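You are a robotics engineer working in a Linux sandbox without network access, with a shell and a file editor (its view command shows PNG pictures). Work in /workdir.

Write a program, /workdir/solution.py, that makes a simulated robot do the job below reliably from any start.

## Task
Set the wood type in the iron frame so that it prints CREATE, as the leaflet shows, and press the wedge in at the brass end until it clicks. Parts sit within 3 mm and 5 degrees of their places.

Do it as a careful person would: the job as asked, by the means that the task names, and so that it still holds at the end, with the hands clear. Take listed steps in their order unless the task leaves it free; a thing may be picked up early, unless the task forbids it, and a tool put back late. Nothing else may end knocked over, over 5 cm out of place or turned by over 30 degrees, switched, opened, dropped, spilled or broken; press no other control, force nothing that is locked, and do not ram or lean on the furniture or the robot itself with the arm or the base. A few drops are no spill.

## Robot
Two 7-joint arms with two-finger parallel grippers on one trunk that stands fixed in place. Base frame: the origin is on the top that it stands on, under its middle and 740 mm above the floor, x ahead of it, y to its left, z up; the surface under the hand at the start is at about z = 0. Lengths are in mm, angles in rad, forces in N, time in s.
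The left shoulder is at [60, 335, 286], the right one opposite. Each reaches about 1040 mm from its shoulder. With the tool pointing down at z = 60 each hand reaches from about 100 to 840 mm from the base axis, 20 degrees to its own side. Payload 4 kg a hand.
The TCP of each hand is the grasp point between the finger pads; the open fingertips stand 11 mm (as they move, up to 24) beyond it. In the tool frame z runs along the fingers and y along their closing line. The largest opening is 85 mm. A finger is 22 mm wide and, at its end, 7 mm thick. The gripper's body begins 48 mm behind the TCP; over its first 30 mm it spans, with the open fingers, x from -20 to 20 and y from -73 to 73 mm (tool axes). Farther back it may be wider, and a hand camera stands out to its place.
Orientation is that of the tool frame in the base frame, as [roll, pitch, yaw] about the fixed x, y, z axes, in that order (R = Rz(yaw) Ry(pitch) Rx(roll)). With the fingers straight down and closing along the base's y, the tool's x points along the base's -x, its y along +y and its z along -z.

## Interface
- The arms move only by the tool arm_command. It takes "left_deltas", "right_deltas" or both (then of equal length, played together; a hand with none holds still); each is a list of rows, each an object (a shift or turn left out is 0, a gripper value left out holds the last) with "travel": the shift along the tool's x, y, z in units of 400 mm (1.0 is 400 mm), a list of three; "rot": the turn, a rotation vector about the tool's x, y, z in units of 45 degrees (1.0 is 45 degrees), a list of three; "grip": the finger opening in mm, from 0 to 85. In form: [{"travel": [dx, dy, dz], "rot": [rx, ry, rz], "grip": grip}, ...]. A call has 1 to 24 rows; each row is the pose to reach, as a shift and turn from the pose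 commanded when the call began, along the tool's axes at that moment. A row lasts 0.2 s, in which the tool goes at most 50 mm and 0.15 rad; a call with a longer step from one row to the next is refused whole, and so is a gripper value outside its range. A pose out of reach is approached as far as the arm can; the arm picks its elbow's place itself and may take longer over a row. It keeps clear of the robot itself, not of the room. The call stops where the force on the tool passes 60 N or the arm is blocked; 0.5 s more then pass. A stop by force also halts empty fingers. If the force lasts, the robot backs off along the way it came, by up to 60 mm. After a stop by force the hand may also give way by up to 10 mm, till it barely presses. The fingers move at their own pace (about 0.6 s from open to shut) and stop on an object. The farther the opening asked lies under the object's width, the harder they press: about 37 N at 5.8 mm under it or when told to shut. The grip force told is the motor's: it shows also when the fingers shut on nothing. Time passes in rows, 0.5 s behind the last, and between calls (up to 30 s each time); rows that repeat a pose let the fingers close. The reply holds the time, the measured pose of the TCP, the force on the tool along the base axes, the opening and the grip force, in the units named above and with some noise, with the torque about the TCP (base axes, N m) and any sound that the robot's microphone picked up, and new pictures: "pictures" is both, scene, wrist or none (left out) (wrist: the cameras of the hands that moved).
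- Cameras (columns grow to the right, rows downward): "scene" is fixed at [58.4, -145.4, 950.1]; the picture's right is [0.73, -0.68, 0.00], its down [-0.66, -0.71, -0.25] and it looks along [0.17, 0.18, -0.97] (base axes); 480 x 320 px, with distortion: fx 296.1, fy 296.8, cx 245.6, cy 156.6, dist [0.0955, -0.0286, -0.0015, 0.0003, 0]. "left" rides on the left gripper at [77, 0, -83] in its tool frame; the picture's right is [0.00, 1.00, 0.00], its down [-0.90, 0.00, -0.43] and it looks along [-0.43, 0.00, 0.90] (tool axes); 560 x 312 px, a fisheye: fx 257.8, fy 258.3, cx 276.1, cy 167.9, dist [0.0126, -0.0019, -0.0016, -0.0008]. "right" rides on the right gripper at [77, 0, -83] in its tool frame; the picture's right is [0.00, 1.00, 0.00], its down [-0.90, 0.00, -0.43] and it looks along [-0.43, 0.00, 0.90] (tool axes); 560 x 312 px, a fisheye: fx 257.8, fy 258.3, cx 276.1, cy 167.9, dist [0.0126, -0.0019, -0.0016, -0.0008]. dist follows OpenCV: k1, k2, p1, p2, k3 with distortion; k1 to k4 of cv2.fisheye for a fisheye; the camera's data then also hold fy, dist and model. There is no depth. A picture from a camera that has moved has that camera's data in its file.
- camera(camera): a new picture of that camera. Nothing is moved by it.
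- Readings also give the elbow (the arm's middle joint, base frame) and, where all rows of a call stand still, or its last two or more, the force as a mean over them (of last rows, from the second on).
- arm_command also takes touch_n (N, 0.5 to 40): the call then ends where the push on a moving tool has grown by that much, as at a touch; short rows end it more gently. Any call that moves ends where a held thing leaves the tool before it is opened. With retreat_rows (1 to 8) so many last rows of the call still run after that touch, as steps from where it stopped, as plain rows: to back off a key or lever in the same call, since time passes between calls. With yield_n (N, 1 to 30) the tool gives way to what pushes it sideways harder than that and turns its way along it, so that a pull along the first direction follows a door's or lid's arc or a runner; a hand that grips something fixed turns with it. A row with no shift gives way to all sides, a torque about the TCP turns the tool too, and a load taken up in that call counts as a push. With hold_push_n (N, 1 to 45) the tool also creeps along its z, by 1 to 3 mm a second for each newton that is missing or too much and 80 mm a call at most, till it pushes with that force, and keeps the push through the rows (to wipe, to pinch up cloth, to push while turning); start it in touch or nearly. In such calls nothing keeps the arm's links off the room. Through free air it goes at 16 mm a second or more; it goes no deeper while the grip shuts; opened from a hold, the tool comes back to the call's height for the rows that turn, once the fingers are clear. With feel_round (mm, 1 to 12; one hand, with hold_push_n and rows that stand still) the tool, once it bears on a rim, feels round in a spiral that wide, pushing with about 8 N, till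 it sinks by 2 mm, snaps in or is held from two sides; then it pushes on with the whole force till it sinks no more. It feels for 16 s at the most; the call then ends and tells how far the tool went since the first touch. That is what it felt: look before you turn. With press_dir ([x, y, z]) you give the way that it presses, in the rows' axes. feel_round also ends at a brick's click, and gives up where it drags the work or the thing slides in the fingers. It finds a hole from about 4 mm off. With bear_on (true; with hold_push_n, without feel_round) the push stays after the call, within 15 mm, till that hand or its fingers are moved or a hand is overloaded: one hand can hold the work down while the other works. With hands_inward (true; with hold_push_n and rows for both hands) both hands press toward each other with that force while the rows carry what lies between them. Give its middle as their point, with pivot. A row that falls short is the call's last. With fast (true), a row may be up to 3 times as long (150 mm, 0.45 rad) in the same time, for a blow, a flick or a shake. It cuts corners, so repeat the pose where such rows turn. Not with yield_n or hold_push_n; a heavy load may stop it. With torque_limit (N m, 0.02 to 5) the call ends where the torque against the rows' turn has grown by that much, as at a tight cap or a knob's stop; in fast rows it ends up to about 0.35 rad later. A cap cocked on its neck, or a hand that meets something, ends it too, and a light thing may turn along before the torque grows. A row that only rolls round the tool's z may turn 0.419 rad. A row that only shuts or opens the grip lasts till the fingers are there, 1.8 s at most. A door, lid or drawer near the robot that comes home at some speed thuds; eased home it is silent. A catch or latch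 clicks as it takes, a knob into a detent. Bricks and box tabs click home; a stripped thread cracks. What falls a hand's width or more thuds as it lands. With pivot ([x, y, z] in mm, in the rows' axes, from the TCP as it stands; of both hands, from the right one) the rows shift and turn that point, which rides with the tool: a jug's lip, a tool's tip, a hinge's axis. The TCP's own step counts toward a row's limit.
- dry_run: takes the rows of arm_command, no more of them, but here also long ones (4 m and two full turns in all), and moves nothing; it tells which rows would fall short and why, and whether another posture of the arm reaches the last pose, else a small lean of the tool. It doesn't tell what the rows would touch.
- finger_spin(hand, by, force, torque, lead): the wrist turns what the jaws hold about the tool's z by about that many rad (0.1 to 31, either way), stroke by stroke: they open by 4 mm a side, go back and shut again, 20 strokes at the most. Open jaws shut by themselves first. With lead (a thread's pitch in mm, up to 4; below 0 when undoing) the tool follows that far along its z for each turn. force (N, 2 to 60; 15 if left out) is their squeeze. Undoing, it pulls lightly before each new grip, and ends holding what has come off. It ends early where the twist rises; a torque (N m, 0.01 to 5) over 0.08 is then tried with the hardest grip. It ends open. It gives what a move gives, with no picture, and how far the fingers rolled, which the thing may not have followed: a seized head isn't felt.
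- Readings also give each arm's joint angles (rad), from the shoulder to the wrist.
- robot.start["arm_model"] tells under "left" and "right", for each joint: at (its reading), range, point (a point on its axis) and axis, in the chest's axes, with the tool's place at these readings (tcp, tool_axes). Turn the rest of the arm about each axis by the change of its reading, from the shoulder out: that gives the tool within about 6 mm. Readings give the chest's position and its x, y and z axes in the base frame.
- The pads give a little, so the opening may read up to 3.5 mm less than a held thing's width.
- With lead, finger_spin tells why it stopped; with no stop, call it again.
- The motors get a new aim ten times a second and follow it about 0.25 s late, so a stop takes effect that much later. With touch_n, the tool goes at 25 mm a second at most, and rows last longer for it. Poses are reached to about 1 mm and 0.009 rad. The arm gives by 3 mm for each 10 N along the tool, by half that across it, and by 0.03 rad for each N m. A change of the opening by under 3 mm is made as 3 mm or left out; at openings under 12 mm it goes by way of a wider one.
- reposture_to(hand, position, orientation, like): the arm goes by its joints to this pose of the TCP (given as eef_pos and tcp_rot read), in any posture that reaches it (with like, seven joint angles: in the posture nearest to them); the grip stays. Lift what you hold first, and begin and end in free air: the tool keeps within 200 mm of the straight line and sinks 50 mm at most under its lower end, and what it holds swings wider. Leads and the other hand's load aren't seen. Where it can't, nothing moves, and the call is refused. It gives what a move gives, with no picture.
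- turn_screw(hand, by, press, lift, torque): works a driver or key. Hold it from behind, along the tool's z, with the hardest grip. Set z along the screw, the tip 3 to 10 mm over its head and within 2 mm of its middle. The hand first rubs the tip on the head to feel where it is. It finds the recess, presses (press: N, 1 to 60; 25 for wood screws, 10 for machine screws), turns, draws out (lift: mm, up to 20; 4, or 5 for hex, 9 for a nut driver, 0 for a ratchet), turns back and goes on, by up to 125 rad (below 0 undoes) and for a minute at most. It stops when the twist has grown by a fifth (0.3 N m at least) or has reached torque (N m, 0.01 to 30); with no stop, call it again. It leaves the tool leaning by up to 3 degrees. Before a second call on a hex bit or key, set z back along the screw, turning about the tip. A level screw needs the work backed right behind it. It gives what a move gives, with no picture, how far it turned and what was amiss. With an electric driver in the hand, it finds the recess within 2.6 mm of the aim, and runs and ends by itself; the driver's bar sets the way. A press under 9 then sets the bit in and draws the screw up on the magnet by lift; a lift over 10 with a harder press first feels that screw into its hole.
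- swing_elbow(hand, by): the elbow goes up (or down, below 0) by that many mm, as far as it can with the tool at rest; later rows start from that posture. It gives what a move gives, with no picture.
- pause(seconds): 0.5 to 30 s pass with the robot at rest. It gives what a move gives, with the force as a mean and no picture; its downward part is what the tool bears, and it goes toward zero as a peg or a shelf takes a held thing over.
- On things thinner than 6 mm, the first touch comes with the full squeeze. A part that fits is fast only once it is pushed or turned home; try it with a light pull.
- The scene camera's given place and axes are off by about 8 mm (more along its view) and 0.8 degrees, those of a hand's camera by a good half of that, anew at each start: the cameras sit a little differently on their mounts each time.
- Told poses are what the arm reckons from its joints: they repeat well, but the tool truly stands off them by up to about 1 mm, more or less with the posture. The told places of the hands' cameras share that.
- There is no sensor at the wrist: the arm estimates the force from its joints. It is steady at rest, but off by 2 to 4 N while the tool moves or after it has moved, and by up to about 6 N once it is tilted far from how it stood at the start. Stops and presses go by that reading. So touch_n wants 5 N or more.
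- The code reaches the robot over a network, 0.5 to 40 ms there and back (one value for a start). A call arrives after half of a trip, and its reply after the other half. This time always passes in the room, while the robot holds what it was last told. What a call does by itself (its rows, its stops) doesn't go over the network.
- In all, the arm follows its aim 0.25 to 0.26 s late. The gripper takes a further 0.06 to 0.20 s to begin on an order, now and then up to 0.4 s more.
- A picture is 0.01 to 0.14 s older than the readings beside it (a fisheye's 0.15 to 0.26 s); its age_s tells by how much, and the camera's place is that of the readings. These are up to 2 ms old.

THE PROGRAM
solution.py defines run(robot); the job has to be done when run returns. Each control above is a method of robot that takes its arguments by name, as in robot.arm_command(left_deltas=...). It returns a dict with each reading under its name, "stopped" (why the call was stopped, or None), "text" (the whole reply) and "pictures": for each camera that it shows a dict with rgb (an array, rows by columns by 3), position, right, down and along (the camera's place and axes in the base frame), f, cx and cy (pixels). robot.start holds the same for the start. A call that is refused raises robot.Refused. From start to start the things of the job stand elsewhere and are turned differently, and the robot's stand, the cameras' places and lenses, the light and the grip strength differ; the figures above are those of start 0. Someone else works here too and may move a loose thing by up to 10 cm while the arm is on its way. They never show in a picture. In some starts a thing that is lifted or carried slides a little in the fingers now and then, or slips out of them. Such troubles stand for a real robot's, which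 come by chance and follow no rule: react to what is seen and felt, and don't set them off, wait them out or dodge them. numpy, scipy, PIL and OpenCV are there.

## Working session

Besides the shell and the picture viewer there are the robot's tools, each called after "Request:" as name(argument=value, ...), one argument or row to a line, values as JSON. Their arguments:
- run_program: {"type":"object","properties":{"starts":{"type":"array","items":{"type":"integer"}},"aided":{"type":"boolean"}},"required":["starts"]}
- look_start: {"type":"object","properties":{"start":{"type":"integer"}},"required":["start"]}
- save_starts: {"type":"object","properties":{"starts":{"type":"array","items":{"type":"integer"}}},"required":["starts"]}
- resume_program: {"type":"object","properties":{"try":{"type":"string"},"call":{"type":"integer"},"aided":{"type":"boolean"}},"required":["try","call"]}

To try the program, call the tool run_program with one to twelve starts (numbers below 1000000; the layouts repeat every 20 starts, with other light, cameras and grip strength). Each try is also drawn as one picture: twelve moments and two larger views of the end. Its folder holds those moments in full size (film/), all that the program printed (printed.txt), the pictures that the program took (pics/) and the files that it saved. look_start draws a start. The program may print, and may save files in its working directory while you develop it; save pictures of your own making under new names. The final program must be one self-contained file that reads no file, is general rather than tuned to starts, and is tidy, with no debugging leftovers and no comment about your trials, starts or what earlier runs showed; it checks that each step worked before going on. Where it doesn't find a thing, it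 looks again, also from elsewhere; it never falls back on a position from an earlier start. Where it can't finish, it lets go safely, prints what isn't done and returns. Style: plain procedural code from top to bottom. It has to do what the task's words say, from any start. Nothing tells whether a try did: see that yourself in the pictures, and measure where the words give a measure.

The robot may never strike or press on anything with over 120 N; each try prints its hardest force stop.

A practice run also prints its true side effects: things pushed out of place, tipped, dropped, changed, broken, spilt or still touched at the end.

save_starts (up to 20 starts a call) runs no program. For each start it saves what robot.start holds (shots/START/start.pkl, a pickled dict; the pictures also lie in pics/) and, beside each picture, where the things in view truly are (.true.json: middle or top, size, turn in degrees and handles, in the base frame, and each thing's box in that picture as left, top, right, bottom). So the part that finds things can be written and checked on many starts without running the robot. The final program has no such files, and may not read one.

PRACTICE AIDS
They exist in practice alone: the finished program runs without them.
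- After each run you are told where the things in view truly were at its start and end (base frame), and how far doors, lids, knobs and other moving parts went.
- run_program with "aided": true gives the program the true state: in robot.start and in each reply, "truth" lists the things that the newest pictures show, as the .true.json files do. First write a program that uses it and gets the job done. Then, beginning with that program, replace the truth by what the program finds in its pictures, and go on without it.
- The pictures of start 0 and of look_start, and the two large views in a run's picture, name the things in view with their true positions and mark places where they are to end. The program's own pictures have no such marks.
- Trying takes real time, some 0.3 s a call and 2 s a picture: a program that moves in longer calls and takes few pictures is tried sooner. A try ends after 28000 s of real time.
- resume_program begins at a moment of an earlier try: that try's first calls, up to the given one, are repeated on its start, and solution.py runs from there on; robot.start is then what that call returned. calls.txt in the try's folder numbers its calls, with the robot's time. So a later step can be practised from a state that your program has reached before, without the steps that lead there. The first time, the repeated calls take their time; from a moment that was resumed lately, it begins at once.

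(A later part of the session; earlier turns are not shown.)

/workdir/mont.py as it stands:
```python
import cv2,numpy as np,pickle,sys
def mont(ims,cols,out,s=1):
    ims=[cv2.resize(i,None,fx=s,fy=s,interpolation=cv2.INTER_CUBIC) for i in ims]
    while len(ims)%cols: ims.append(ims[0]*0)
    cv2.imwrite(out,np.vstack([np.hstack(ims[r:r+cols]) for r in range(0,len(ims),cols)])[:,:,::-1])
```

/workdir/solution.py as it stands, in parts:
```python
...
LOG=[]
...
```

```bash
cd /workdir; cut -c1-420 runs/004_start0/printed.txt; python3 -c "
from mont import *
L=pickle.load(open('runs/004_start0/log.pkl','rb'))
print([l[0] for l in L])
mont([l[2]['rgb'] for l in L],3,'tmp/a.png',1.15)
"
```

```text
left at [299.6 329.7 330.2] err [-0.4 -0.3  0.2] [-0.002  0.    -0.002] F [-0.3, 0.4, 0.0] g 85.2 J7 3.06
right at [ 300.1 -200.1  300. ] err [ 0.1 -0.1  0. ] [ 0.002 -0.005 -0.002] F [-0.5, 1.1, 2.7] g 85.2 J7 2.724
right at [298.2  79.5  39.7] err [-1.8 -0.5 -0.3] [-0.002  0.005  0.003] F [-0.7, 0.2, 0.5] g 31.6 J7 1.339
right at [300.2  79.6  32.4] err [ 0.2 -0.4  0.4] [-0.001  0.002 -0.006] F [-0.2, 0.1, 1.0] g 31.6 J7 1.328
right at [299.6  80.5  31.3] err [-0.4  0.5 -0.7] [-0.001  0.002  0.003] F [-0.5, -0.2, 1.7] g 31.6 J7 1.332
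right at [300.9  80.   32.8] err [0.9 0.  0.8] [ 0.006 -0.004  0.003] F [-0.4, 0.2, 1.1] g 31.6 J7 1.33
right at [299.6  80.3  31.5] err [-0.4  0.3 -0.5] [-0.     0.003 -0.006] F [-0.4, -0.8, 0.1] g 31.6 J7 1.326
STOP stopped in row 12 (right hand): the force on the tool changed by as much as was asked; the commanded pose now lies on the row's line, as far along as the tool got
right at [299.6  80.1  23.5] err [-0.4  0.1  8.5] [-0.004 -0.001 -0.001] F [-0.8, 0.3, 1.1] g 31.6 J7 1.318
time: 13.7
left_eef_pos: [300.0, 330.0, 330.2]
left_tcp_rot: [3.142, 0.0, 3.141]
left_wrist_force: [-0.2, 0.5, 0.0]
left_torque: [0.0, -0.04, -0.01]
left_grip_width: 85.2
left_grasp_force: 0.0
left_joint angles: [0.379, -0.182, 0.311, 1.939, 0.056, 1.377, 3.058]
left_elbow: [-7.0, 363.0, 700.1]
righ
right at [299.7  79.   60.3] err [-0.3 -1.   0.3] [-0.    -0.005 -0.001] F [-0.9, 0.1, -0.2] g 31.6 J7 1.342
right at [299.8  80.7  39.6] err [-0.2  0.7 -0.4] [ 0.     0.005 -0.001] F [-0.1, -0.3, 1.6] g 0.0 J7 1.335
right at [300.2  79.9  31.7] err [ 0.2 -0.1 -0.3] [-0.005 -0.003 -0.002] F [-1.0, 1.9, 0.8] g 0.0 J7 1.321
right at [300.1  80.   32.2] err [0.1 0.  0.2] [ 0.008 -0.001 -0.002] F [-1.1, 1.8, -0.3] g 0.0 J7 1.321
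right at [299.9  81.   31.3] err [-0.1  1.  -0.7] [-0.003  0.001  0.008] F [-0.7, 0.6, 0.2] g 0.0 J7 1.328
right at [299.9  79.3  32.5] err [-0.1 -0.7  0.5] [-0.004 -0.001 -0.002] F [-1.4, 1.4, -0.4] g 0.0 J7 1.321
STOP stopped in row 13 (right hand): the force on the tool changed by as much as was asked; the commanded pose now lies on the row's line, as far along as the tool got
right at [299.6  79.9  23.9] err [-0.4 -0.1  8.9] [ 0.007 -0.001 -0.002] F [-0.1, 0.6, 1.0] g 0.0 J7 1.314
time: 21.5
left_eef_pos: [300.0, 330.0, 330.3]
left_tcp_rot: [3.142, 0.0, 3.141]
left_wrist_force: [-0.2, 0.4, 0.2]
left_torque: [0.01, -0.03, -0.01]
left_grip_width: 85.2
left_grasp_force: 0.1
left_joint angles: [0.379, -0.182, 0.311, 1.939, 0.056, 1.377, 3.058]
left_elbow: [-7.0, 363.0, 700.1]
rig
right at [300.3  79.5  60. ] err [ 0.3 -0.5  0. ] [-0.004 -0.001 -0.002] F [0.4, -0.2, 0.1] g 0.0 J7 1.342
right at [239.  -22.6  60.8] err [0.  0.4 0.8] [ 0.006 -0.    -0.001] F [-1.1, 0.5, 0.8] g 0.0 J7 1.246
right at [238.8 -24.2  34.7] err [-0.2 -1.2 -1.3] [0.001 0.003 0.   ] F [0.2, -0.4, 0.8] g 0.0 J7 1.203
right at [239.5 -21.7  36.1] err [0.5 1.3 0.1] [-0.005 -0.003 -0.001] F [-1.1, 0.1, -0.9] g 0.0 J7 1.194
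STOP stopped in row 7 (right hand): the force on the tool changed by as much as was asked; the commanded pose now lies on the row's line, as far along as the tool got
right at [239.2 -21.6  31.8] err [ 0.2  1.4 11.8] [-0.005 -0.003 -0.001] F [-1.5, -0.3, 2.1] g 0.0 J7 1.185
right at [238.8 -23.9  69.7] err [-0.2 -0.9 -0.3] [0.003 0.002 0.001] F [-1.2, -0.3, -0.7] g 0.0 J7 1.26
right at [ 223.4 -156.6   80.6] err [ 0.4 -0.6  0.6] [ 0.003  0.002 -0.   ] F [-0.9, 0.6, -0.4] g 48.5 J7 0.599
right at [ 222.5 -154.9   43.2] err [-0.5  1.1 -0.8] [-0.005  0.001  0.002] F [-0.7, 0.7, 0.1] g 48.5 J7 0.517
right at [ 223.5 -155.9   44.4] err [0.5 0.1 0.4] [-0.007  0.     0.002] F [-0.6, -0.8, 0.0] g 48.5 J7 0.518
grip 20 32.0 37.0 None
right at [ 223.2 -156.2   75.9] err [ 0.2 -0.2  0.9] [-0.002 -0.002 -0.003] F [-0.7, -0.1, -1.6] g 32.0 J7 0.56
{'name': 'letter c block', 'centre': [222.0, -156.0, 46.0], 'size': [24.0, 32.0, 23.0], 'yaw': -87.0, 'tilt': 0, 'foot_top_z': [34.0, 57.0]}
STOP stopped in row 8 (right hand): the held thing left the tool; the commanded pose is now the measured one
right at [282.7 -80.9  74.5] err [-25.8 -32.6  -0.5] [ 0.001  0.002 -0.351] F [-1.3, 1.1, 0.6] g 17.7 J7 1.154
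right at [308.4 -48.3  60. ] err [-0.1  0.   0. ] [-0.002  0.004 -0.002] F [0.5, -0.4, 1.2] g 20.7 J7 1.405
right at [308.1 -48.   60.1] err [-0.4  0.3  0.1] [ 0.005 -0.002 -0.002] F [-1.1, 0.5, 1.1] g 20.7 J7 1.398
{'name': 'letter c block', 'centre': [242.0, -87.0, 12.0], 'size': [24.0, 32.0, 23.0], 'yaw': 97.0, 'tilt': 90, 'foot_top_z': [0.0, 24.0]}
STOP stopped in row 12 (right hand): the force on the tool changed by as much as was asked; the commanded pose now lies on the row's line, as far along as the tool got
right at [308.9 -48.7  40.1] err [ 0.4 -0.4  2.1] [-0.002 -0.001 -0.001] F [-1.1, 0.0, 3.3] g 20.4 J7 1.361
{'name': 'letter c block', 'centre': [242.0, -87.0, 12.0], 'size': [24.0, 32.0, 23.0], 'yaw': 97.0, 'tilt': 90, 'foot_top_z': [0.0, 24.0]}
right at [308.9 -49.   41.1] err [ 0.4 -0.7  0. ] [-0.002 -0.001 -0.002] F [-1.8, 0.0, 1.1] g 20.7 J7 1.363
74 [242.0, -87.0, 12.0] [239.0, -23.0, 9.0]
right at [310.3 -48.8  41.2] err [-0.1  0.2  0.1] [-0.002 -0.001 -0.002] F [-0.9, -0.4, 1.0] g 20.7 J7 1.367
76 [242.0, -87.0, 12.0] [239.0, -23.0, 9.0]
right at [311.9 -48.9  41. ] err [-0.4  0.8 -0.1] [0.003 0.004 0.007] F [-0.7, 0.0, 0.9] g 20.7 J7 1.388
78 [242.0, -87.0, 12.0] [239.0, -23.0, 9.0]
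right at [314.8 -50.4  41. ] err [ 0.6 -0.  -0.1] [-0.003 -0.001 -0.002] F [-0.6, -0.3, 0.7] g 20.7 J7 1.379
80 [242.0, -87.0, 12.0] [239.0, -23.0, 9.0]
right at [315.  -50.7  41.2] err [-1.1  0.3  0.1] [-0.001  0.001  0.   ] F [-2.3, 0.9, 1.1] g 20.7 J7 1.382
82 [242.0, -87.0, 12.0] [239.0, -23.0, 9.0]
right at [317.5 -52.1  41.5] err [-0.4 -0.4  0.4] [ 0.006 -0.002  0.001] F [-4.8, 1.3, 1.9] g 20.4 J7 1.389
84 [242.0, -87.0, 12.0] [241.0, -25.0, 9.0]
grip 45 44.9 0.1 None
right at [318.9 -52.5  79.5] err [ 1.  -0.8 -0.5] [-0.001  0.001  0.   ] F [-1.0, 1.6, -0.5] g 44.9 J7 1.459
{'stopped': None, 'text': 'right hand would fall short: row 2 (row 2: joint 4 at its end (1 is at the shoulder); short by 122.0 mm and 0.0 rad; no clear posture reaches the last pose from here; it does with the tool turned by [-0.489, 0.175, 0.0] rad about the base axes)', 'right hand would fall short': 'row 2 (row 2: joint 4 at its end (1 is at the shoulder); short by 122.0 mm and 0.0 rad; no clear posture reaches t
{'stopped': None, 'text': 'right hand would fall short: row 3 (row 3: joint 6, 7 at its end (1 is at the shoulder); short by 9.0 mm and 0.506 rad; another posture of the arm reaches the last pose)', 'right hand would fall short': 'row 3 (row 3: joint 6, 7 at its end (1 is at the shoulder); short by 9.0 mm and 0.506 rad; another posture of the arm reaches the last pose)', 'truth': [{'name': 'iron type frame', 'centre'
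right at [ 298.5 -234.8   79.5] err [-0.5  0.2 -0.5] [ 0.005  0.002 -0.002] F [-2.4, -0.6, 0.2] g 47.6 J7 0.988
right at [ 299.5 -234.8   43.5] err [ 0.5  0.2 -0.5] [-0.     0.004  0.002] F [-1.0, 0.9, 1.3] g 47.6 J7 0.895
right at [ 299.5 -234.7   44.9] err [0.5 0.3 0.9] [-0.001 -0.001  0.002] F [-1.6, -0.3, 1.1] g 47.6 J7 0.895
grip 20 30.8 37.2 None
right at [ 299.  -235.3   74.6] err [ 0.  -0.3 -0.4] [-0.002 -0.004 -0.005] F [-0.4, 0.2, 0.6] g 30.8 J7 0.944
['closed', 'pre', 'pre', 'held', 'held', 'held', 'held', 'held', 'after', 'pre', 'held']
```

View /workdir/tmp/a.png

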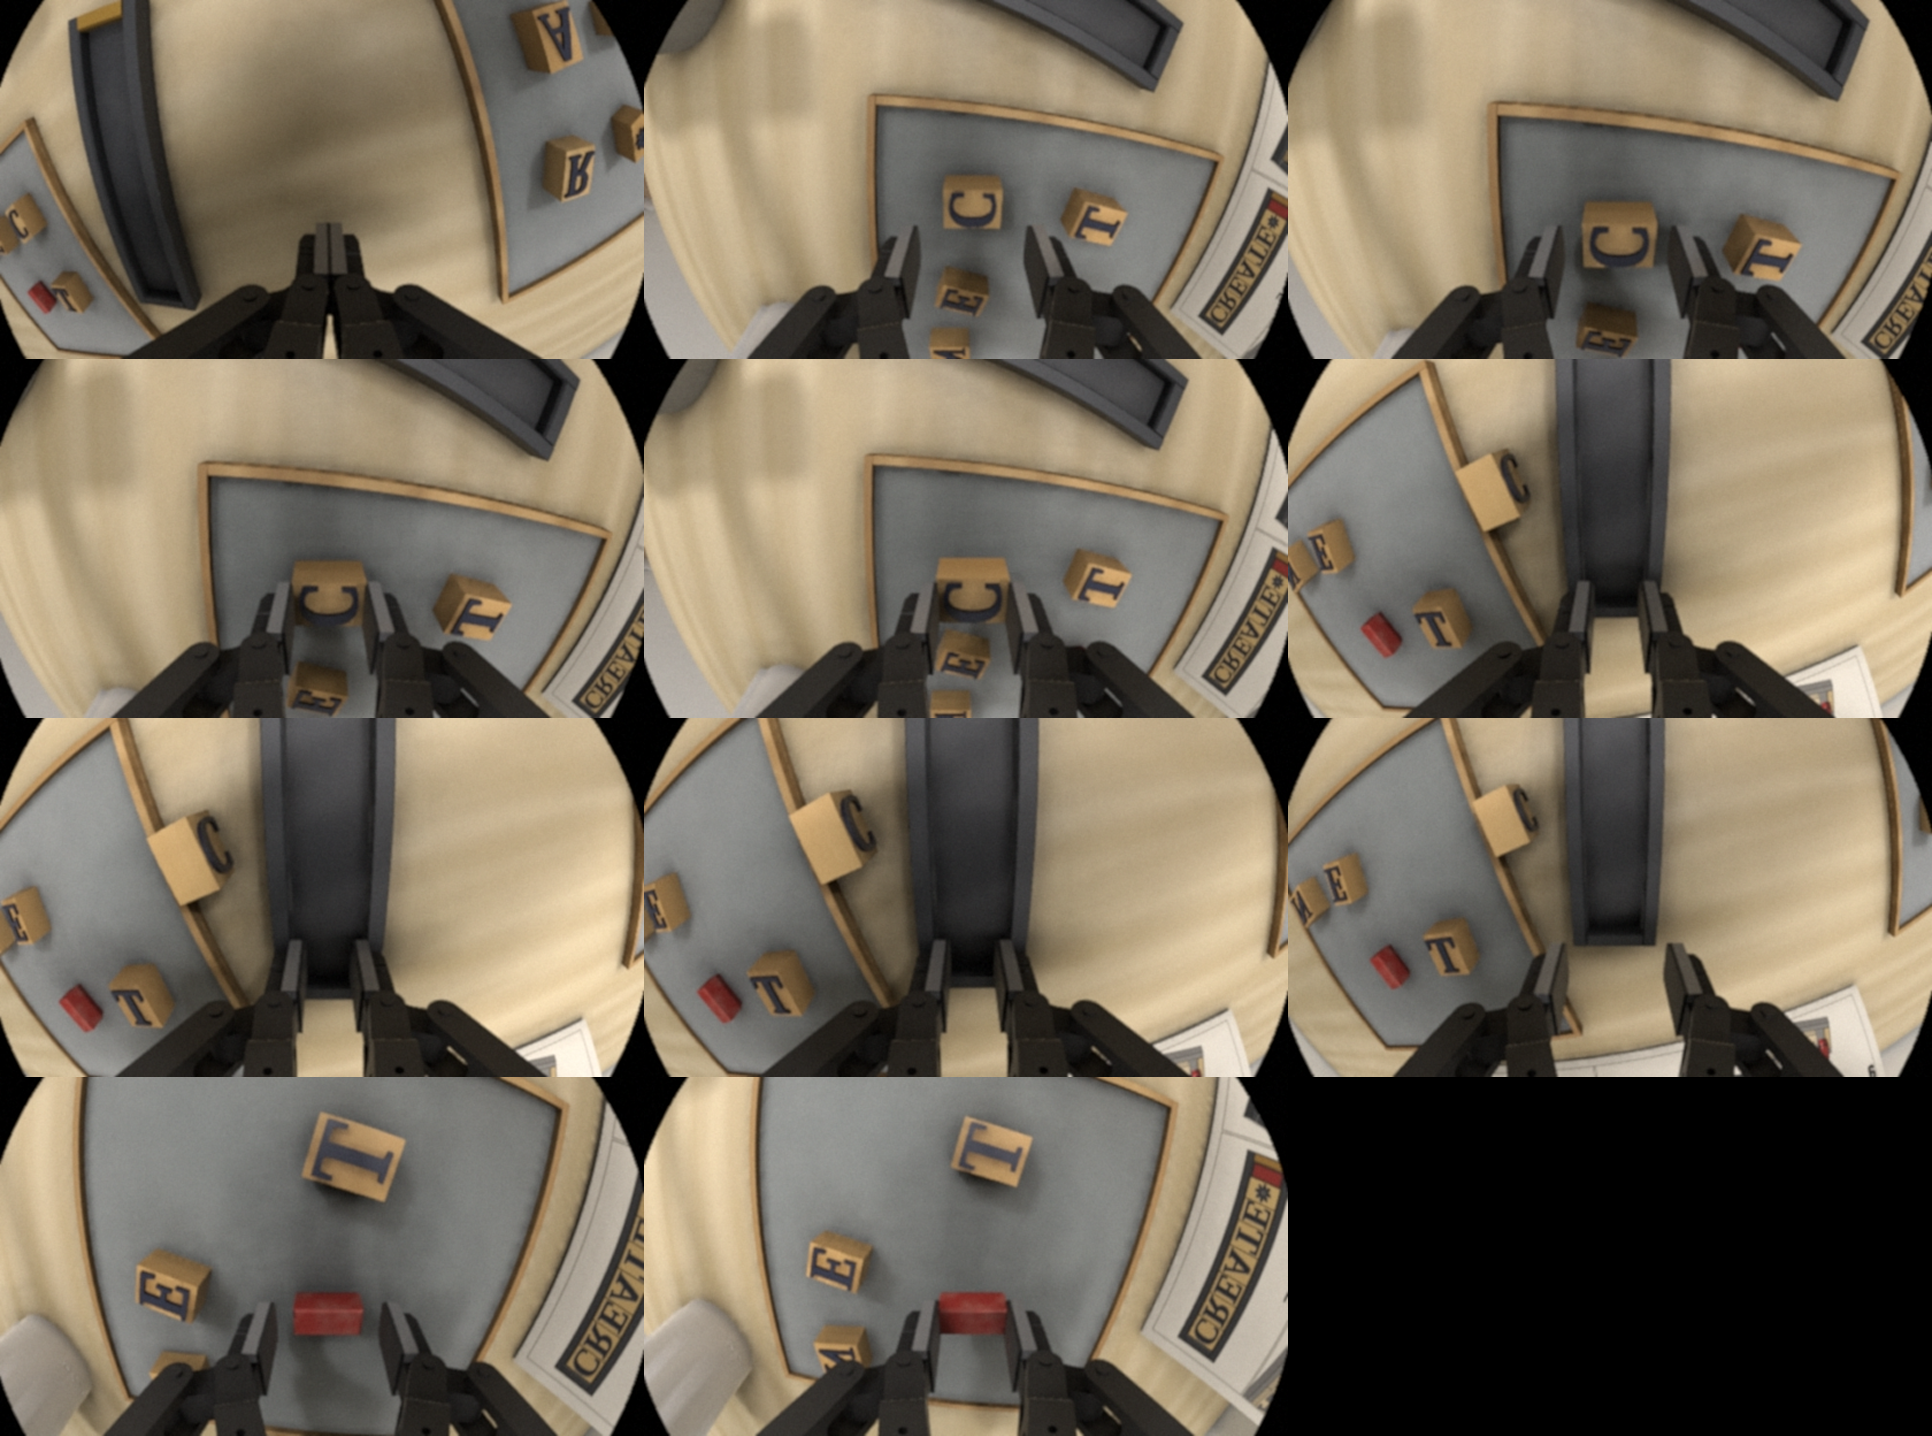

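```bash
cd /workdir; cat > proto.py <<'EOF'
import numpy as np, math, pickle
from scipy.spatial.transform import Rotation as Rot
DOWN=np.diag([-1.,1,-1]); TAU=2*math.pi
SIDE={'left':1,'right':-1}
S={}; CMD={}; LOG=[]
def wrap(a): return (a+math.pi)%TAU-math.pi
def rot(yaw,lean=0.): return Rot.from_euler('yz',[lean,yaw]).as_matrix()@DOWN
def note(r):
    for k,v in r.items():
        if k.startswith(('left_','right_')): S[k]=v
    if r.get('truth'): S['truth']=r['truth']
    return r
def measured(h): return np.array(S[h+'_eef_pos'],float), Rot.from_euler('xyz',S[h+'_tcp_rot']).as_matrix()
def azim(h,p): return math.atan2(p[1]-335*SIDE[h],p[0]-60)
def state(h):
    p,R=measured(h); yaw=math.atan2(-R[0,1],R[1,1]); M=rot(yaw).T@R
    lean=math.atan2(M[0,2],M[2,2])
    g=azim(h,p)+SIDE[h]*(2.95-S[h+'_joint angles'][6])
    return np.array([*p,g+wrap(yaw-g),lean])
def rows(h,way,step,astep):
    p0,R0,n=CMD[h]; q=state(h); q[:3]=p0; out=[]
    for w in way:
        w=np.array(w,float); d=w-q
        n=max(1,math.ceil(np.linalg.norm(d[:3])/step),math.ceil(np.linalg.norm(d[3:])/astep))
        for i in range(1,n+1):
            s=q+d*i/n
            out.append({'travel':list(R0.T@(s[:3]-p0)/400),'rot':list(Rot.from_matrix(R0.T@rot(*s[3:])).as_rotvec()/(math.pi/4))})
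        q=w
    return out
def go(robot,h,q,grip=None,step=35,**kw):
    while True:
        rs=rows(h,[q],step,.13); part=rs[:24]
        if grip is not None:
            for r in part: r['grip']=grip
        r=note(robot.arm_command(**{h+'_deltas':part},**kw))
        p0,R0,n=CMD[h]; p=p0+R0@part[-1]['travel']*400; R=R0@Rot.from_rotvec(np.array(part[-1]['rot'])*math.pi/4).as_matrix()
        pm,Rm=measured(h); e=pm-p; w=Rot.from_matrix(Rm@R.T).as_rotvec()
        if r['stopped'] or np.linalg.norm(e)>3 or np.linalg.norm(w)>.03:
            CMD[h]=(pm,Rm,1); print('  STOP',h,str(r['stopped'])[:90],pm,np.round(e,1),np.round(w,3),S[h+'_wrist_force']); return r
        n=min(n+1,20); CMD[h]=(p+e/n,Rot.from_rotvec(w/n).as_matrix()@R,n)
        if len(rs)<=24: break
    S['err']=(np.round(e,1),np.round(w,3))
    for k in r:
        if 'sound' in k or 'hear' in k: print('  SOUND',k,r[k])
    return r
def grip(robot,h,g): note(robot.arm_command(**{h+'_deltas':[{'grip':g}]})); return S[h+'_grip_width']
def snap(robot,h,tag=''):
    r=note(robot.camera(camera=h))
    LOG.append(dict(tag=tag,h=h,pic=r['pictures'][h],pose=measured(h),truth=r.get('truth'),grip=S[h+'_grip_width']))
def things(name): return [t for t in S['truth'] if name in t['name']]
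def near(name,p): return min(things(name),key=lambda t:np.linalg.norm(np.array(t['centre'][:2])-p[:2]))
def unwrap(h,p,yaw):
    a=azim(h,p); rel=(SIDE[h]*(yaw-a)+.1)%TAU-.1
    return a+SIDE[h]*rel, min(rel+.1,TAU-.1-rel)
def park(robot,h):
    q=state(h)
    if q[2]>400: return
    if q[2]<140: q[2]=150; go(robot,h,q)
    p=[380,470*SIDE[h],430]; y=azim(h,p)+SIDE[h]*1.6
    go(robot,h,[300,300*SIDE[h],330,y,0],step=48); go(robot,h,[*p,y,0],step=48)
def reach(h,p):
    d=np.linalg.norm([p[0]-60,p[1]-335*SIDE[h],60]); return min(d-250,725-d)
OTHER={'left':'right','right':'left'}
def run(robot):
    note(robot.start)
    for h in SIDE: CMD[h]=(*measured(h),1)
    for h in SIDE:
        q=state(h); q[2]=350; go(robot,h,q)
    for h in SIDE:
        for p in ([330,170*SIDE[h],330],):
            go(robot,h,[*p,unwrap(h,p,0)[0],0]); snap(robot,h,'survey')
        park(robot,h)
    note(robot.camera(camera='scene'))
    K={}
    for t in S['truth']+robot.start['truth']:
        n=t['name']+('' if 'letter e' not in t['name'] else 'L' if t['centre'][1]>0 else 'R'); K.setdefault(n,t)
    f=K['iron type frame']
    for h in SIDE:
        c=np.array(f['centre']);a=azim(h,c)
        for rel,z in ((.8,150),(2.3,110),(3.9,150),(5.4,110)):
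            y=a+SIDE[h]*rel; p=c+[40*math.cos(y),40*math.sin(y),z]
            if robot.dry_run(**{h+'_deltas':rows(h,[[*p,y,0]],200,1.)}).get(h+' hand would fall short'): continue
            go(robot,h,[*p,y,0]); snap(robot,h,'calib')
        park(robot,h)
    x=91.
    for name in ['letter c block','letter r block','letter e blockL','letter a block','letter t block','letter e blockR','flower block','red wedge']:
        t=K[name]; w=t['size'][0]; slot=x-w/2; x-=w; name=t['name']
        c=np.array(f['centre']); a=math.radians(f['yaw']); u=np.array([math.cos(a),math.sin(a),0]); g=c+u*slot
        p=np.array(t['centre']); b=math.radians(t['yaw']); opts=[]
        for h in SIDE:
            for fl in (0,math.pi):
                y1,m1=unwrap(h,p,b+fl); y2,m2=unwrap(h,g,a+fl)
                cost=max(0,.6-m1)*3+max(0,.6-m2)*3+max(0,15-reach(h,p))*.3+(slot*(1 if fl else -1))/100+(p[1]*SIDE[h]<0)*.5
                opts.append((cost,h,fl,y1,y2))
        for cost,h,fl,y1,y2 in sorted(opts):
            park(robot,OTHER[h])
            way=[[*p[:2],150,y1,0],[*p[:2],35,y1,0],[*p[:2],85,y1,0],[*g[:2],85,y2,0],[*g[:2],41,y2,0]]
            if state(h)[2]>400: way.insert(0,[300,300*SIDE[h],300,state(h)[3],0])
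            d=robot.dry_run(**{h+'_deltas':rows(h,way,400,1.2)}).get(h+' hand would fall short')
            print(name,h,fl,round(cost,2),d)
            if not d: break
        else: print('NO PLAN'); continue
        for q in way[:-4]: go(robot,h,q,grip=50)
        snap(robot,h,'pre150')
        t=near(name,p); 
        if np.linalg.norm(np.array(t['centre'])-p)>2: print('  MOVED',p,b,t)
        p=np.array(t['centre']); y1+=wrap(math.radians(t['yaw'])+fl-y1)
        go(robot,h,[*p[:2],70,y1,0]); snap(robot,h,'pre70'); t=near(name,p)
        if np.linalg.norm(np.array(t['centre'])-p)>2: print('  MOVED2',p,b,t)
        p=np.array(t['centre']); y1+=wrap(math.radians(t['yaw'])+fl-y1)
        go(robot,h,[*p[:2],70,y1,0])
        go(robot,h,[*p[:2],35.3,y1,0],step=5,touch_n=10); wd=grip(robot,h,20)
        go(robot,h,[*p[:2],85,y1,0],step=15); snap(robot,h,'lifted'); t=near(name,p); print('  lifted',wd,S[h+'_grip_width'],np.round(t['centre']-measured(h)[0],1),t['tilt'])
        if S[h+'_grip_width']>25: go(robot,h,[*g[:2],85,y2,0],step=25)
        if S[h+'_grip_width']<25:
            robot.pause(seconds=1); snap(robot,h,'lost'); print('  LOST',near(name,state(h))); q=state(h); q[2]=200; go(robot,h,q,grip=85); snap(robot,h,'lost'); continue
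        snap(robot,h,'over'); f=things('frame')[0]
        if np.linalg.norm(f['centre']-c)>1: print('  FRAME MOVED',c,f)
        c=np.array(f['centre']); a=math.radians(f['yaw']); u=np.array([math.cos(a),math.sin(a),0]); y2+=wrap(a+fl-y2)
        t=near(name,g); off=t['centre']-measured(h)[0]; print('  carried',np.round(off,1),t['tilt'])
        g=c+u*(slot-(4 if slot>-60 else 1.5 if slot>-70 else 0))
        go(robot,h,[*g[:2],58 if slot>70 else 62,y2,0]); print('  err',S['err']); snap(robot,h,'hover')
        r=go(robot,h,[*g[:2],42.3,y2,0],step=3,touch_n=8); print('  err',S['err']); snap(robot,h,'in'); t=near(name,g); print('  in',t['centre'],t['tilt'],state(h)[2])
        if slot>-70:
            g=c+u*(slot+1); go(robot,h,[*g[:2],state(h)[2],y2,0],step=1.5,touch_n=8); print('  slid',S['err'],S[h+'_wrist_force'])
        else:
            r=go(robot,h,[*g[:2],38,y2,0],step=1,touch_n=20); print(r['text'][-600:])
        grip(robot,h,42); q=state(h); q[2]=90; go(robot,h,q); snap(robot,h,'after'); t=near(name,g); f=things('frame')[0]
        print('  after: along',round(float((np.array(t['centre'])-f['centre'])@u),1),'slot',slot,t['centre'],t['yaw'],t['tilt'],t['foot_top_z'],'frame',f['centre'],f['yaw'])
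        if name=='red wedge':
            g=np.array(t['centre']); go(robot,h,[*g[:2],70,y2,0],grip=0); 
            for n in (6,15,30,40):
                r=go(robot,h,[*g[:2],40,y2,0],step=1,touch_n=n); print([(k,v) for k,v in r.items() if k not in('truth','text','pictures') and not k.startswith(('left_','right_'))]); snap(robot,h,'press'); print('  ',near(name,g))
            q=state(h); q[2]=90; go(robot,h,q,grip=85); snap(robot,h,'end')
    for h in SIDE: park(robot,h)
    pickle.dump(LOG,open('log.pkl','wb'))
EOF
cp proto.py solution.py
```

```text
(no output)
```

Request:
run_program(
  starts=[0],
  aided=true,
)

```text
start 0: the program ran to its end; ended at 263 s after 225 calls; force stops 0; side effects: none; picture: runs/005_start0/film.png
truly, at the start (base frame, mm): iron type frame middle [239.0, -23.0, 9.0], turned -20.0 degrees; letter c block middle [223.0, -156.0, 17.0], turned -87.0 degrees; letter r block middle [320.0, 230.0, 17.0], turned -96.0 degrees; letter e block middle [233.0, 295.0, 17.0], turned 4.0 degrees; letter a block middle [240.0, 223.0, 17.0], turned -82.0 degrees; letter t block middle [301.0, -163.0, 17.0], turned 79.0 degrees; letter e block middle [221.0, -228.0, 17.0], turned -105.0 degrees; flower block middle [315.0, 302.0, 17.0], turned -71.0 degrees; red wedge middle [299.0, -235.0, 16.0], turned -85.0 degrees; word stamp leaflet middle [549.0, -75.0, 133.0], turned -95.0 degrees; wedge tray middle [279.0, -229.0, 6.0], turned -93.0 degrees; letter n block middle [215.0, -298.0, 17.0], turned -84.0 degrees; letter tray middle [295.0, 299.0, 6.0], turned -86.0 degrees; letter k block middle [234.0, 365.0, 17.0], turned -93.0 degrees
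truly, at the end (base frame, mm): iron type frame middle [239.0, -23.0, 9.0], turned -20.0 degrees; letter c block middle [313.0, -50.0, 20.0], turned -20.0 degrees; letter r block middle [289.0, -42.0, 20.0], turned -20.0 degrees; letter e block middle [250.0, 87.0, 12.0], turned -2.0 degrees; letter a block middle [247.0, -26.0, 20.0], turned -21.0 degrees; letter t block middle [223.0, -18.0, 20.0], turned -22.0 degrees; letter e block middle [201.0, -10.0, 20.0], turned -22.0 degrees; flower block middle [179.0, -2.0, 20.0], turned -19.0 degrees; red wedge middle [161.0, 5.0, 19.0], turned -19.0 degrees; pink t-shirt middle [265.0, 557.0, 22.0], its own corners (two of the hem, then the upper outer ends) [[288.0, 507.0, 3.0], [259.0, 561.0, 2.0], [327.0, 590.0, 1.0], [150.0, 513.0, 2.0]], the middle of its top edge [230.0, 602.0, 2.0], 22% lying open
nded pose now lies on the row's line, as far along as the tool got")]
   {'name': 'red wedge', 'centre': [161.0, 5.0, 20.0], 'size': [14.0, 31.0, 21.0], 'yaw': -20.0, 'tilt': 0, 'foot_top_z': [9.0, 30.0]}
  STOP right stopped in row 8 (right hand): the force on the tool changed by as much as was asked; the  [160.7   5.9  54.3] [-0.3  0.9 14.3] [ 0.003 -0.003 -0.002] [0.2, -0.4, 2.3]
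[('stopped', "stopped in row 8 (right hand): the force on the tool changed by as much as was asked; the commanded pose now lies on the row's line, as far along as the tool got"), ('time', 249.1), ("right joints allow a turn about the tool's z of", [2.269, -5.934]), ('chest position', [-0.2, -0.1, 285.8]), ('chest axes', [[1.0, 0.0, 0.0], [0.0, 1.0, 0.0], [0.0, 0.0, 1.0]]), ('stopped in row 8 (right hand)', "the force on the tool changed by as much as was asked; the commanded pose now lies on the row's line, as far along as the tool got")]
   {'name': 'red wedge', 'centre': [161.0, 5.0, 20.0], 'size': [14.0, 31.0, 21.0], 'yaw': -20.0, 'tilt': 0, 'foot_top_z': [9.0, 30.0]}
  STOP right stopped in row 15 (right hand): the force on the tool changed by as much as was asked; the [161.3   5.3  53.2] [ 0.3  0.3 13.2] [-0.001 -0.002 -0.002] [-0.9, 0.0, 1.8]
[('stopped', "stopped in row 15 (right hand): the force on the tool changed by as much as was asked; the commanded pose now lies on the row's line, as far along as the tool got"), ('time', 252.6), ("right joints allow a turn about the tool's z of", [2.269, -5.934]), ('chest position', [-0.2, -0.1, 285.8]), ('chest axes', [[1.0, 0.0, 0.0], [0.0, 1.0, 0.0], [0.0, 0.0, 1.0]]), ('heard', 'snap'), ('stopped in row 15 (right hand)', "the force on the tool changed by as much as was asked; the commanded pose now lies on the row's line, as far along as the tool got")]
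   {'name': 'red wedge', 'centre': [161.0, 5.0, 19.0], 'size': [14.0, 31.0, 21.0], 'yaw': -19.0, 'tilt': 0, 'foot_top_z': [8.0, 29.0]}
  STOP right None [159.9   6.   53.3] [-1.1  1.  13.3] [0.003 0.001 0.002] [-1.6, -6.9, 35.2]
[('stopped', None), ('time', 255.9), ("right joints allow a turn about the tool's z of", [2.269, -5.934]), ('chest position', [-0.2, -0.1, 285.8]), ('chest axes', [[1.0, 0.0, 0.0002], [0.0, 1.0, 0.0], [-0.0002, 0.0, 1.0]])]
   {'name': 'red wedge', 'centre': [161.0, 5.0, 19.0], 'size': [14.0, 31.0, 21.0], 'yaw': -19.0, 'tilt': 0, 'foot_top_z': [8.0, 29.0]}
  STOP right None [159.5   4.7  76.4] [ -0.4  -1.3 -13.6] [-0.004  0.005  0.   ] [0.0, -0.4, -0.2]
```

```bash
cd /workdir; cut -c1-230 runs/005_start0/printed.txt | grep -v '^left_\|^right_\|^\[(' | head -90
```

```text
letter c block left 0 1.01 None
  lifted 32.0 32.0 [  0.2  -0.5 -18.7] 0
  carried [ -0.4  -0.1 -18.6] 1
  err (array([-0.4,  0.1, -0.5]), array([-0.005,  0.002,  0.001]))
  err (array([-0.2,  0.3, -0.8]), array([-0.005,  0.004,  0.001]))
  in [309.0, -49.0, 23.0] 1 41.5
  slid (array([-1.4,  0.5, -0.3]), array([-0.001,  0.002,  0.001])) [-1.9, 2.6, 4.1]
  after: along 78.8 slot 79.0 [313.0, -50.0, 20.0] -20.0 0 [8.0, 31.0] frame [239.0, -23.0, 9.0] -20.0
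letter r block left 0 -0.54 row 4, 5, 8, 9 (row 4: joint 6, 7 at its end (1 is at the shoulder); short by 6.0 mm and 0.576 rad; another posture of the arm reaches the last pose)
letter r block right 0 -0.04 None
  lifted 32.0 32.0 [ -0.7  -0.1 -18.9] 0
  carried [ -1.6   0.3 -18.5] 0
  err (array([ 0.3, -0.1,  0.2]), array([0.   , 0.002, 0.003]))
  err (array([ 0.9, -0.3,  0.2]), array([-0.001,  0.002,  0.001]))
  in [286.0, -40.0, 24.0] 0 42.5
  slid (array([-0.2,  0.2,  0.3]), array([0.   , 0.005, 0.005])) [-3.8, -0.5, 1.4]
  after: along 53.5 slot 54.0 [289.0, -42.0, 20.0] -20.0 0 [8.0, 31.0] frame [239.0, -23.0, 9.0] -20.0
letter e block right 0 0.2 None
  lifted 32.0 32.0 [ -1.4   0.3 -17.7] 0
  STOP right stopped in row 11 (right hand): the held thing left the tool; the commanded pose is now th [257.5  60.5  85.2] [-9.7 93.8  0.2] [0.004 0.001 0.118] [-0.8, -0.4, 1.4]
  LOST {'name': 'letter e block', 'centre': [250.0, 87.0, 12.0], 'size': [22.0, 32.0, 23.0], 'yaw': -2.0, 'tilt': 0, 'foot_top_z': [0.0, 23.0]}
letter a block right 0 0.44 None
  lifted 32.0 32.0 [ -1.2   0.1 -17.7] 0
  carried [ -0.5   0.6 -17.9] 0
  err (array([-0.5,  0.1, -0.3]), array([-0.003,  0.001, -0.002]))
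  err (array([-0. ,  0. , -0.8]), array([-0.003,  0.003, -0.002]))
  in [240.0, -23.0, 24.0] 0 41.5
  slid (array([-0.5,  0.2, -0.2]), array([-0.001,  0.001, -0.002])) [-1.3, -0.3, 0.6]
  after: along 5.4 slot 5.5 [244.0, -25.0, 20.0] -20.0 0 [8.0, 31.0] frame [239.0, -23.0, 9.0] -20.0
letter t block right 3.141592653589793 -0.2 None
  lifted 32.0 32.0 [ -0.4   0.4 -17.6] 0
  carried [ -0.1  -0.2 -17.8] 0
  err (array([-0.3, -1. , -0.6]), array([ 0.001, -0.002,  0.005]))
  err (array([-0. , -0.3, -0.8]), array([ 0.001, -0.002,  0.005]))
  in [216.0, -15.0, 24.0] 0 41.5
  slid (array([-0.2,  0. ,  0.2]), array([ 0.001, -0.002,  0.005])) [-1.8, 0.3, 1.2]
  after: along -20.2 slot -20.0 [220.0, -16.0, 20.0] -20.0 0 [8.0, 31.0] frame [239.0, -23.0, 9.0] -20.0
letter e block left 3.141592653589793 0.07 None
  lifted 32.0 32.0 [  0.8   0.  -19. ] 0
  carried [ -0.2  -0.2 -18.7] 0
  err (array([ 0.9, -0.9,  0.8]), array([-0.005, -0.003, -0.004]))
  err (array([ 0.5, -0.6, -0. ]), array([-0.002, -0.001, -0.004]))
  in [194.0, -8.0, 23.0] 2 42.3
  slid (array([ 0.9, -1. ,  0.7]), array([-0.002, -0.001, -0.004])) [0.2, 2.3, 0.4]
  after: along -41.4 slot -43.0 [200.0, -9.0, 20.0] -20.0 0 [8.0, 31.0] frame [239.0, -23.0, 9.0] -20.0
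flower block left 3.141592653589793 -0.35 None
  lifted 32.0 32.0 [  0.2   1.  -18.3] 0
  carried [ -1.5  -0.1 -18.3] 0
  err (array([ 0.1, -0.8,  0.3]), array([-0.003,  0.001, -0.002]))
  err (array([ 0.6, -1. , -0.1]), array([-0.003,  0.001,  0.   ]))
  in [177.0, -1.0, 24.0] 0 42.2
  slid (array([ 0.5, -0.7,  0.4]), array([-0.003,  0.001,  0.   ])) [-0.4, -0.1, 0.2]
  after: along -63.6 slot -64.0 [179.0, -2.0, 20.0] -20.0 0 [8.0, 31.0] frame [239.0, -23.0, 9.0] -20.0
red wedge right 3.141592653589793 -0.81 None
  lifted 31.3 31.3 [ -0.8   0.9 -19.2] 0
  carried [ -1.4   0.4 -18.7] 1
  err (array([ 0.7, -0.6, -0.2]), array([0.004, 0.002, 0.002]))
  STOP right stopped in row 6 (right hand): the force on the tool changed by as much as was asked; the  [163.4   4.5  52.6] [ 0.5 -0.2 10.3] [-0.001 -0.005  0.002] [-1.8, -1.7, 3.1]
  err (array([ 0.7, -0.6, -0.2]), array([0.004, 0.002, 0.002]))
  in [162.0, 5.0, 34.0] 0 52.6
  STOP right stopped in row 10 (right hand): the force on the tool changed by as much as was asked; the [163.9   4.7  52.6] [ 1.  -0.  14.6] [0.003 0.003 0.   ] [-0.8, 0.1, 3.4]
 4.7, 52.6]
right joints allow a turn about the tool's z of: [2.443, -5.934]
chest position: [-0.2, -0.1, 285.8]
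chest axes: [[1.0, 0.0, 0.0], [0.0, 1.0, 0.0], [0.0, 0.0, 1.0]]
stopped in row 10 (right hand): the force on the tool changed by as much as was asked; the commanded pose now lies on the row's line, as far along as the tool got
  after: along -82.9 slot -81.0 [161.0, 5.0, 20.0] -20.0 0 [9.0, 30.0] frame [239.0, -23.0, 9.0] -20.0
  STOP right stopped in row 19 (right hand): the force on the tool changed by as much as was asked; the [160.8   5.7  54.3] [-0.1  0.7  8.3] [-0.002 -0.002  0.   ] [-1.4, -0.7, 1.8]
   {'name': 'red wedge', 'centre': [161.0, 5.0, 20.0], 'size': [14.0, 31.0, 21.0], 'yaw': -20.0, 'tilt': 0, 'foot_top_z': [9.0, 30.0]}
  STOP right stopped in row 8 (right hand): the force on the tool changed by as much as was asked; the  [160.7   5.9  54.3] [-0.3  0.9 14.3] [ 0.003 -0.003 -0.002] [0.2, -0.4, 2.3]
   {'name': 'red wedge', 'centre': [161.0, 5.0, 20.0], 'size': [14.0, 31.0, 21.0], 'yaw': -20.0, 'tilt': 0, 'foot_top_z': [9.0, 30.0]}
  STOP right stopped in row 15 (right hand): the force on the tool changed by as much as was asked; the [161.3   5.3  53.2] [ 0.3  0.3 13.2] [-0.001 -0.002 -0.002] [-0.9, 0.0, 1.8]
   {'name': 'red wedge', 'centre': [161.0, 5.0, 19.0], 'size': [14.0, 31.0, 21.0], 'yaw': -19.0, 'tilt': 0, 'foot_top_z': [8.0, 29.0]}
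  STOP right None [159.9   6.   53.3] [-1.1  1.  13.3] [0.003 0.001 0.002] [-1.6, -6.9, 35.2]
   {'name': 'red wedge', 'centre': [161.0, 5.0, 19.0], 'size': [14.0, 31.0, 21.0], 'yaw': -19.0, 'tilt': 0, 'foot_top_z': [8.0, 29.0]}
  STOP right None [159.5   4.7  76.4] [ -0.4  -1.3 -13.6] [-0.004  0.005  0.   ] [0.0, -0.4, -0.2]
```

```bash
cd /workdir; python3 -c "
from mont import *
L=pickle.load(open('runs/005_start0/log.pkl','rb'))
print([(i,l['tag']) for i,l in enumerate(L)])
t=lambda g:[l['pic']['rgb'] for l in L if l['tag']==g]
mont(t('survey')+t('calib')[:1]+t('lost')+t('pre150')[:1]+t('hover')[3:]+t('in')[-1:]+t('end'),3,'tmp/a.png',1.1)
"
sed -i 's/\[\*p\[:2\],35.3,y1,0\],step=5/[*(p[:2]-sh*np.array([math.cos(y1+fl),math.sin(y1+fl)])),37.3,y1,0],step=5/; s/slot=x-w\/2; x-=w;/slot=x-w\/2; x-=w+.2; sh=max(0,13.5-w\/2);/; s/g=c+u\*(slot-(4/g=c+u*(slot-sh-(4/; s/g=c+u\*(slot+1)/g=c+u*(slot-sh+.7)/; s/42.3,y2/43.3,y2/' proto.py
python3 - <<'EOF'
s=open('proto.py').read()
s=s.replace("        go(robot,h,[*p[:2],70,y1,0])\n","        p=p-sh*np.array([math.cos(y1+fl),math.sin(y1+fl),0]); go(robot,h,[*p[:2],70,y1,0])\n")
s=s.replace("[*(p[:2]-sh*np.array([math.cos(y1+fl),math.sin(y1+fl)])),37.3","[*p[:2],37.3")
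s=s.replace("""        else:
            r=go(robot,h,[*g[:2],38,y2,0],step=1,touch_n=20); print(r['text'][-600:])
""","")
a=s.index("            for n in (6,15,30,40)"); b=s.index("            q=state(h); q[2]=90; go(robot,h,q,grip=85)")
s=s[:a]+"""            for n in (10,20,30,40):
                r=go(robot,h,[*g[:2],36,y2,0],step=1,touch_n=n); print('  press',n,r.get('heard'),near(name,g)['foot_top_z'])
                if r.get('heard'): break
"""+s[b:]
s=s.replace("; print('  err',S['err'])","").replace("""    for k in r:
        if 'sound' in k or 'hear' in k: print('  SOUND',k,r[k])
""","    if r.get('heard'): print('  HEARD',r['heard'])\n")
s=s.replace("    for h in SIDE: park(robot,h)\n    pickle.dump(LOG,open('log.pkl','wb'))","    for h in SIDE: park(robot,h)\n    pickle.dump(LOG,open('log.pkl','wb')); print('.'*1500)")
open('proto.py','w').write(s)
EOF
cp proto.py solution.py
```

```text
[(0, 'survey'), (1, 'survey'), (2, 'calib'), (3, 'calib'), (4, 'calib'), (5, 'calib'), (6, 'calib'), (7, 'calib'), (8, 'calib'), (9, 'calib'), (10, 'pre150'), (11, 'pre70'), (12, 'lifted'), (13, 'over'), (14, 'hover'), (15, 'in'), (16, 'after'), (17, 'pre150'), (18, 'pre70'), (19, 'lifted'), (20, 'over'), (21, 'hover'), (22, 'in'), (23, 'after'), (24, 'pre150'), (25, 'pre70'), (26, 'lifted'), (27, 'lost'), (28, 'lost'), (29, 'pre150'), (30, 'pre70'), (31, 'lifted'), (32, 'over'), (33, 'hover'), (34, 'in'), (35, 'after'), (36, 'pre150'), (37, 'pre70'), (38, 'lifted'), (39, 'over'), (40, 'hover'), (41, 'in'), (42, 'after'), (43, 'pre150'), (44, 'pre70'), (45, 'lifted'), (46, 'over'), (47, 'hover'), (48, 'in'), (49, 'after'), (50, 'pre150'), (51, 'pre70'), (52, 'lifted'), (53, 'over'), (54, 'hover'), (55, 'in'), (56, 'after'), (57, 'pre150'), (58, 'pre70'), (59, 'lifted'), (60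, 'over'), (61, 'hover'), (62, 'in'), (63, 'after'), (64, 'press'), (65, 'press'), (66, 'press'), (67, 'press'), (68, 'end')]
```

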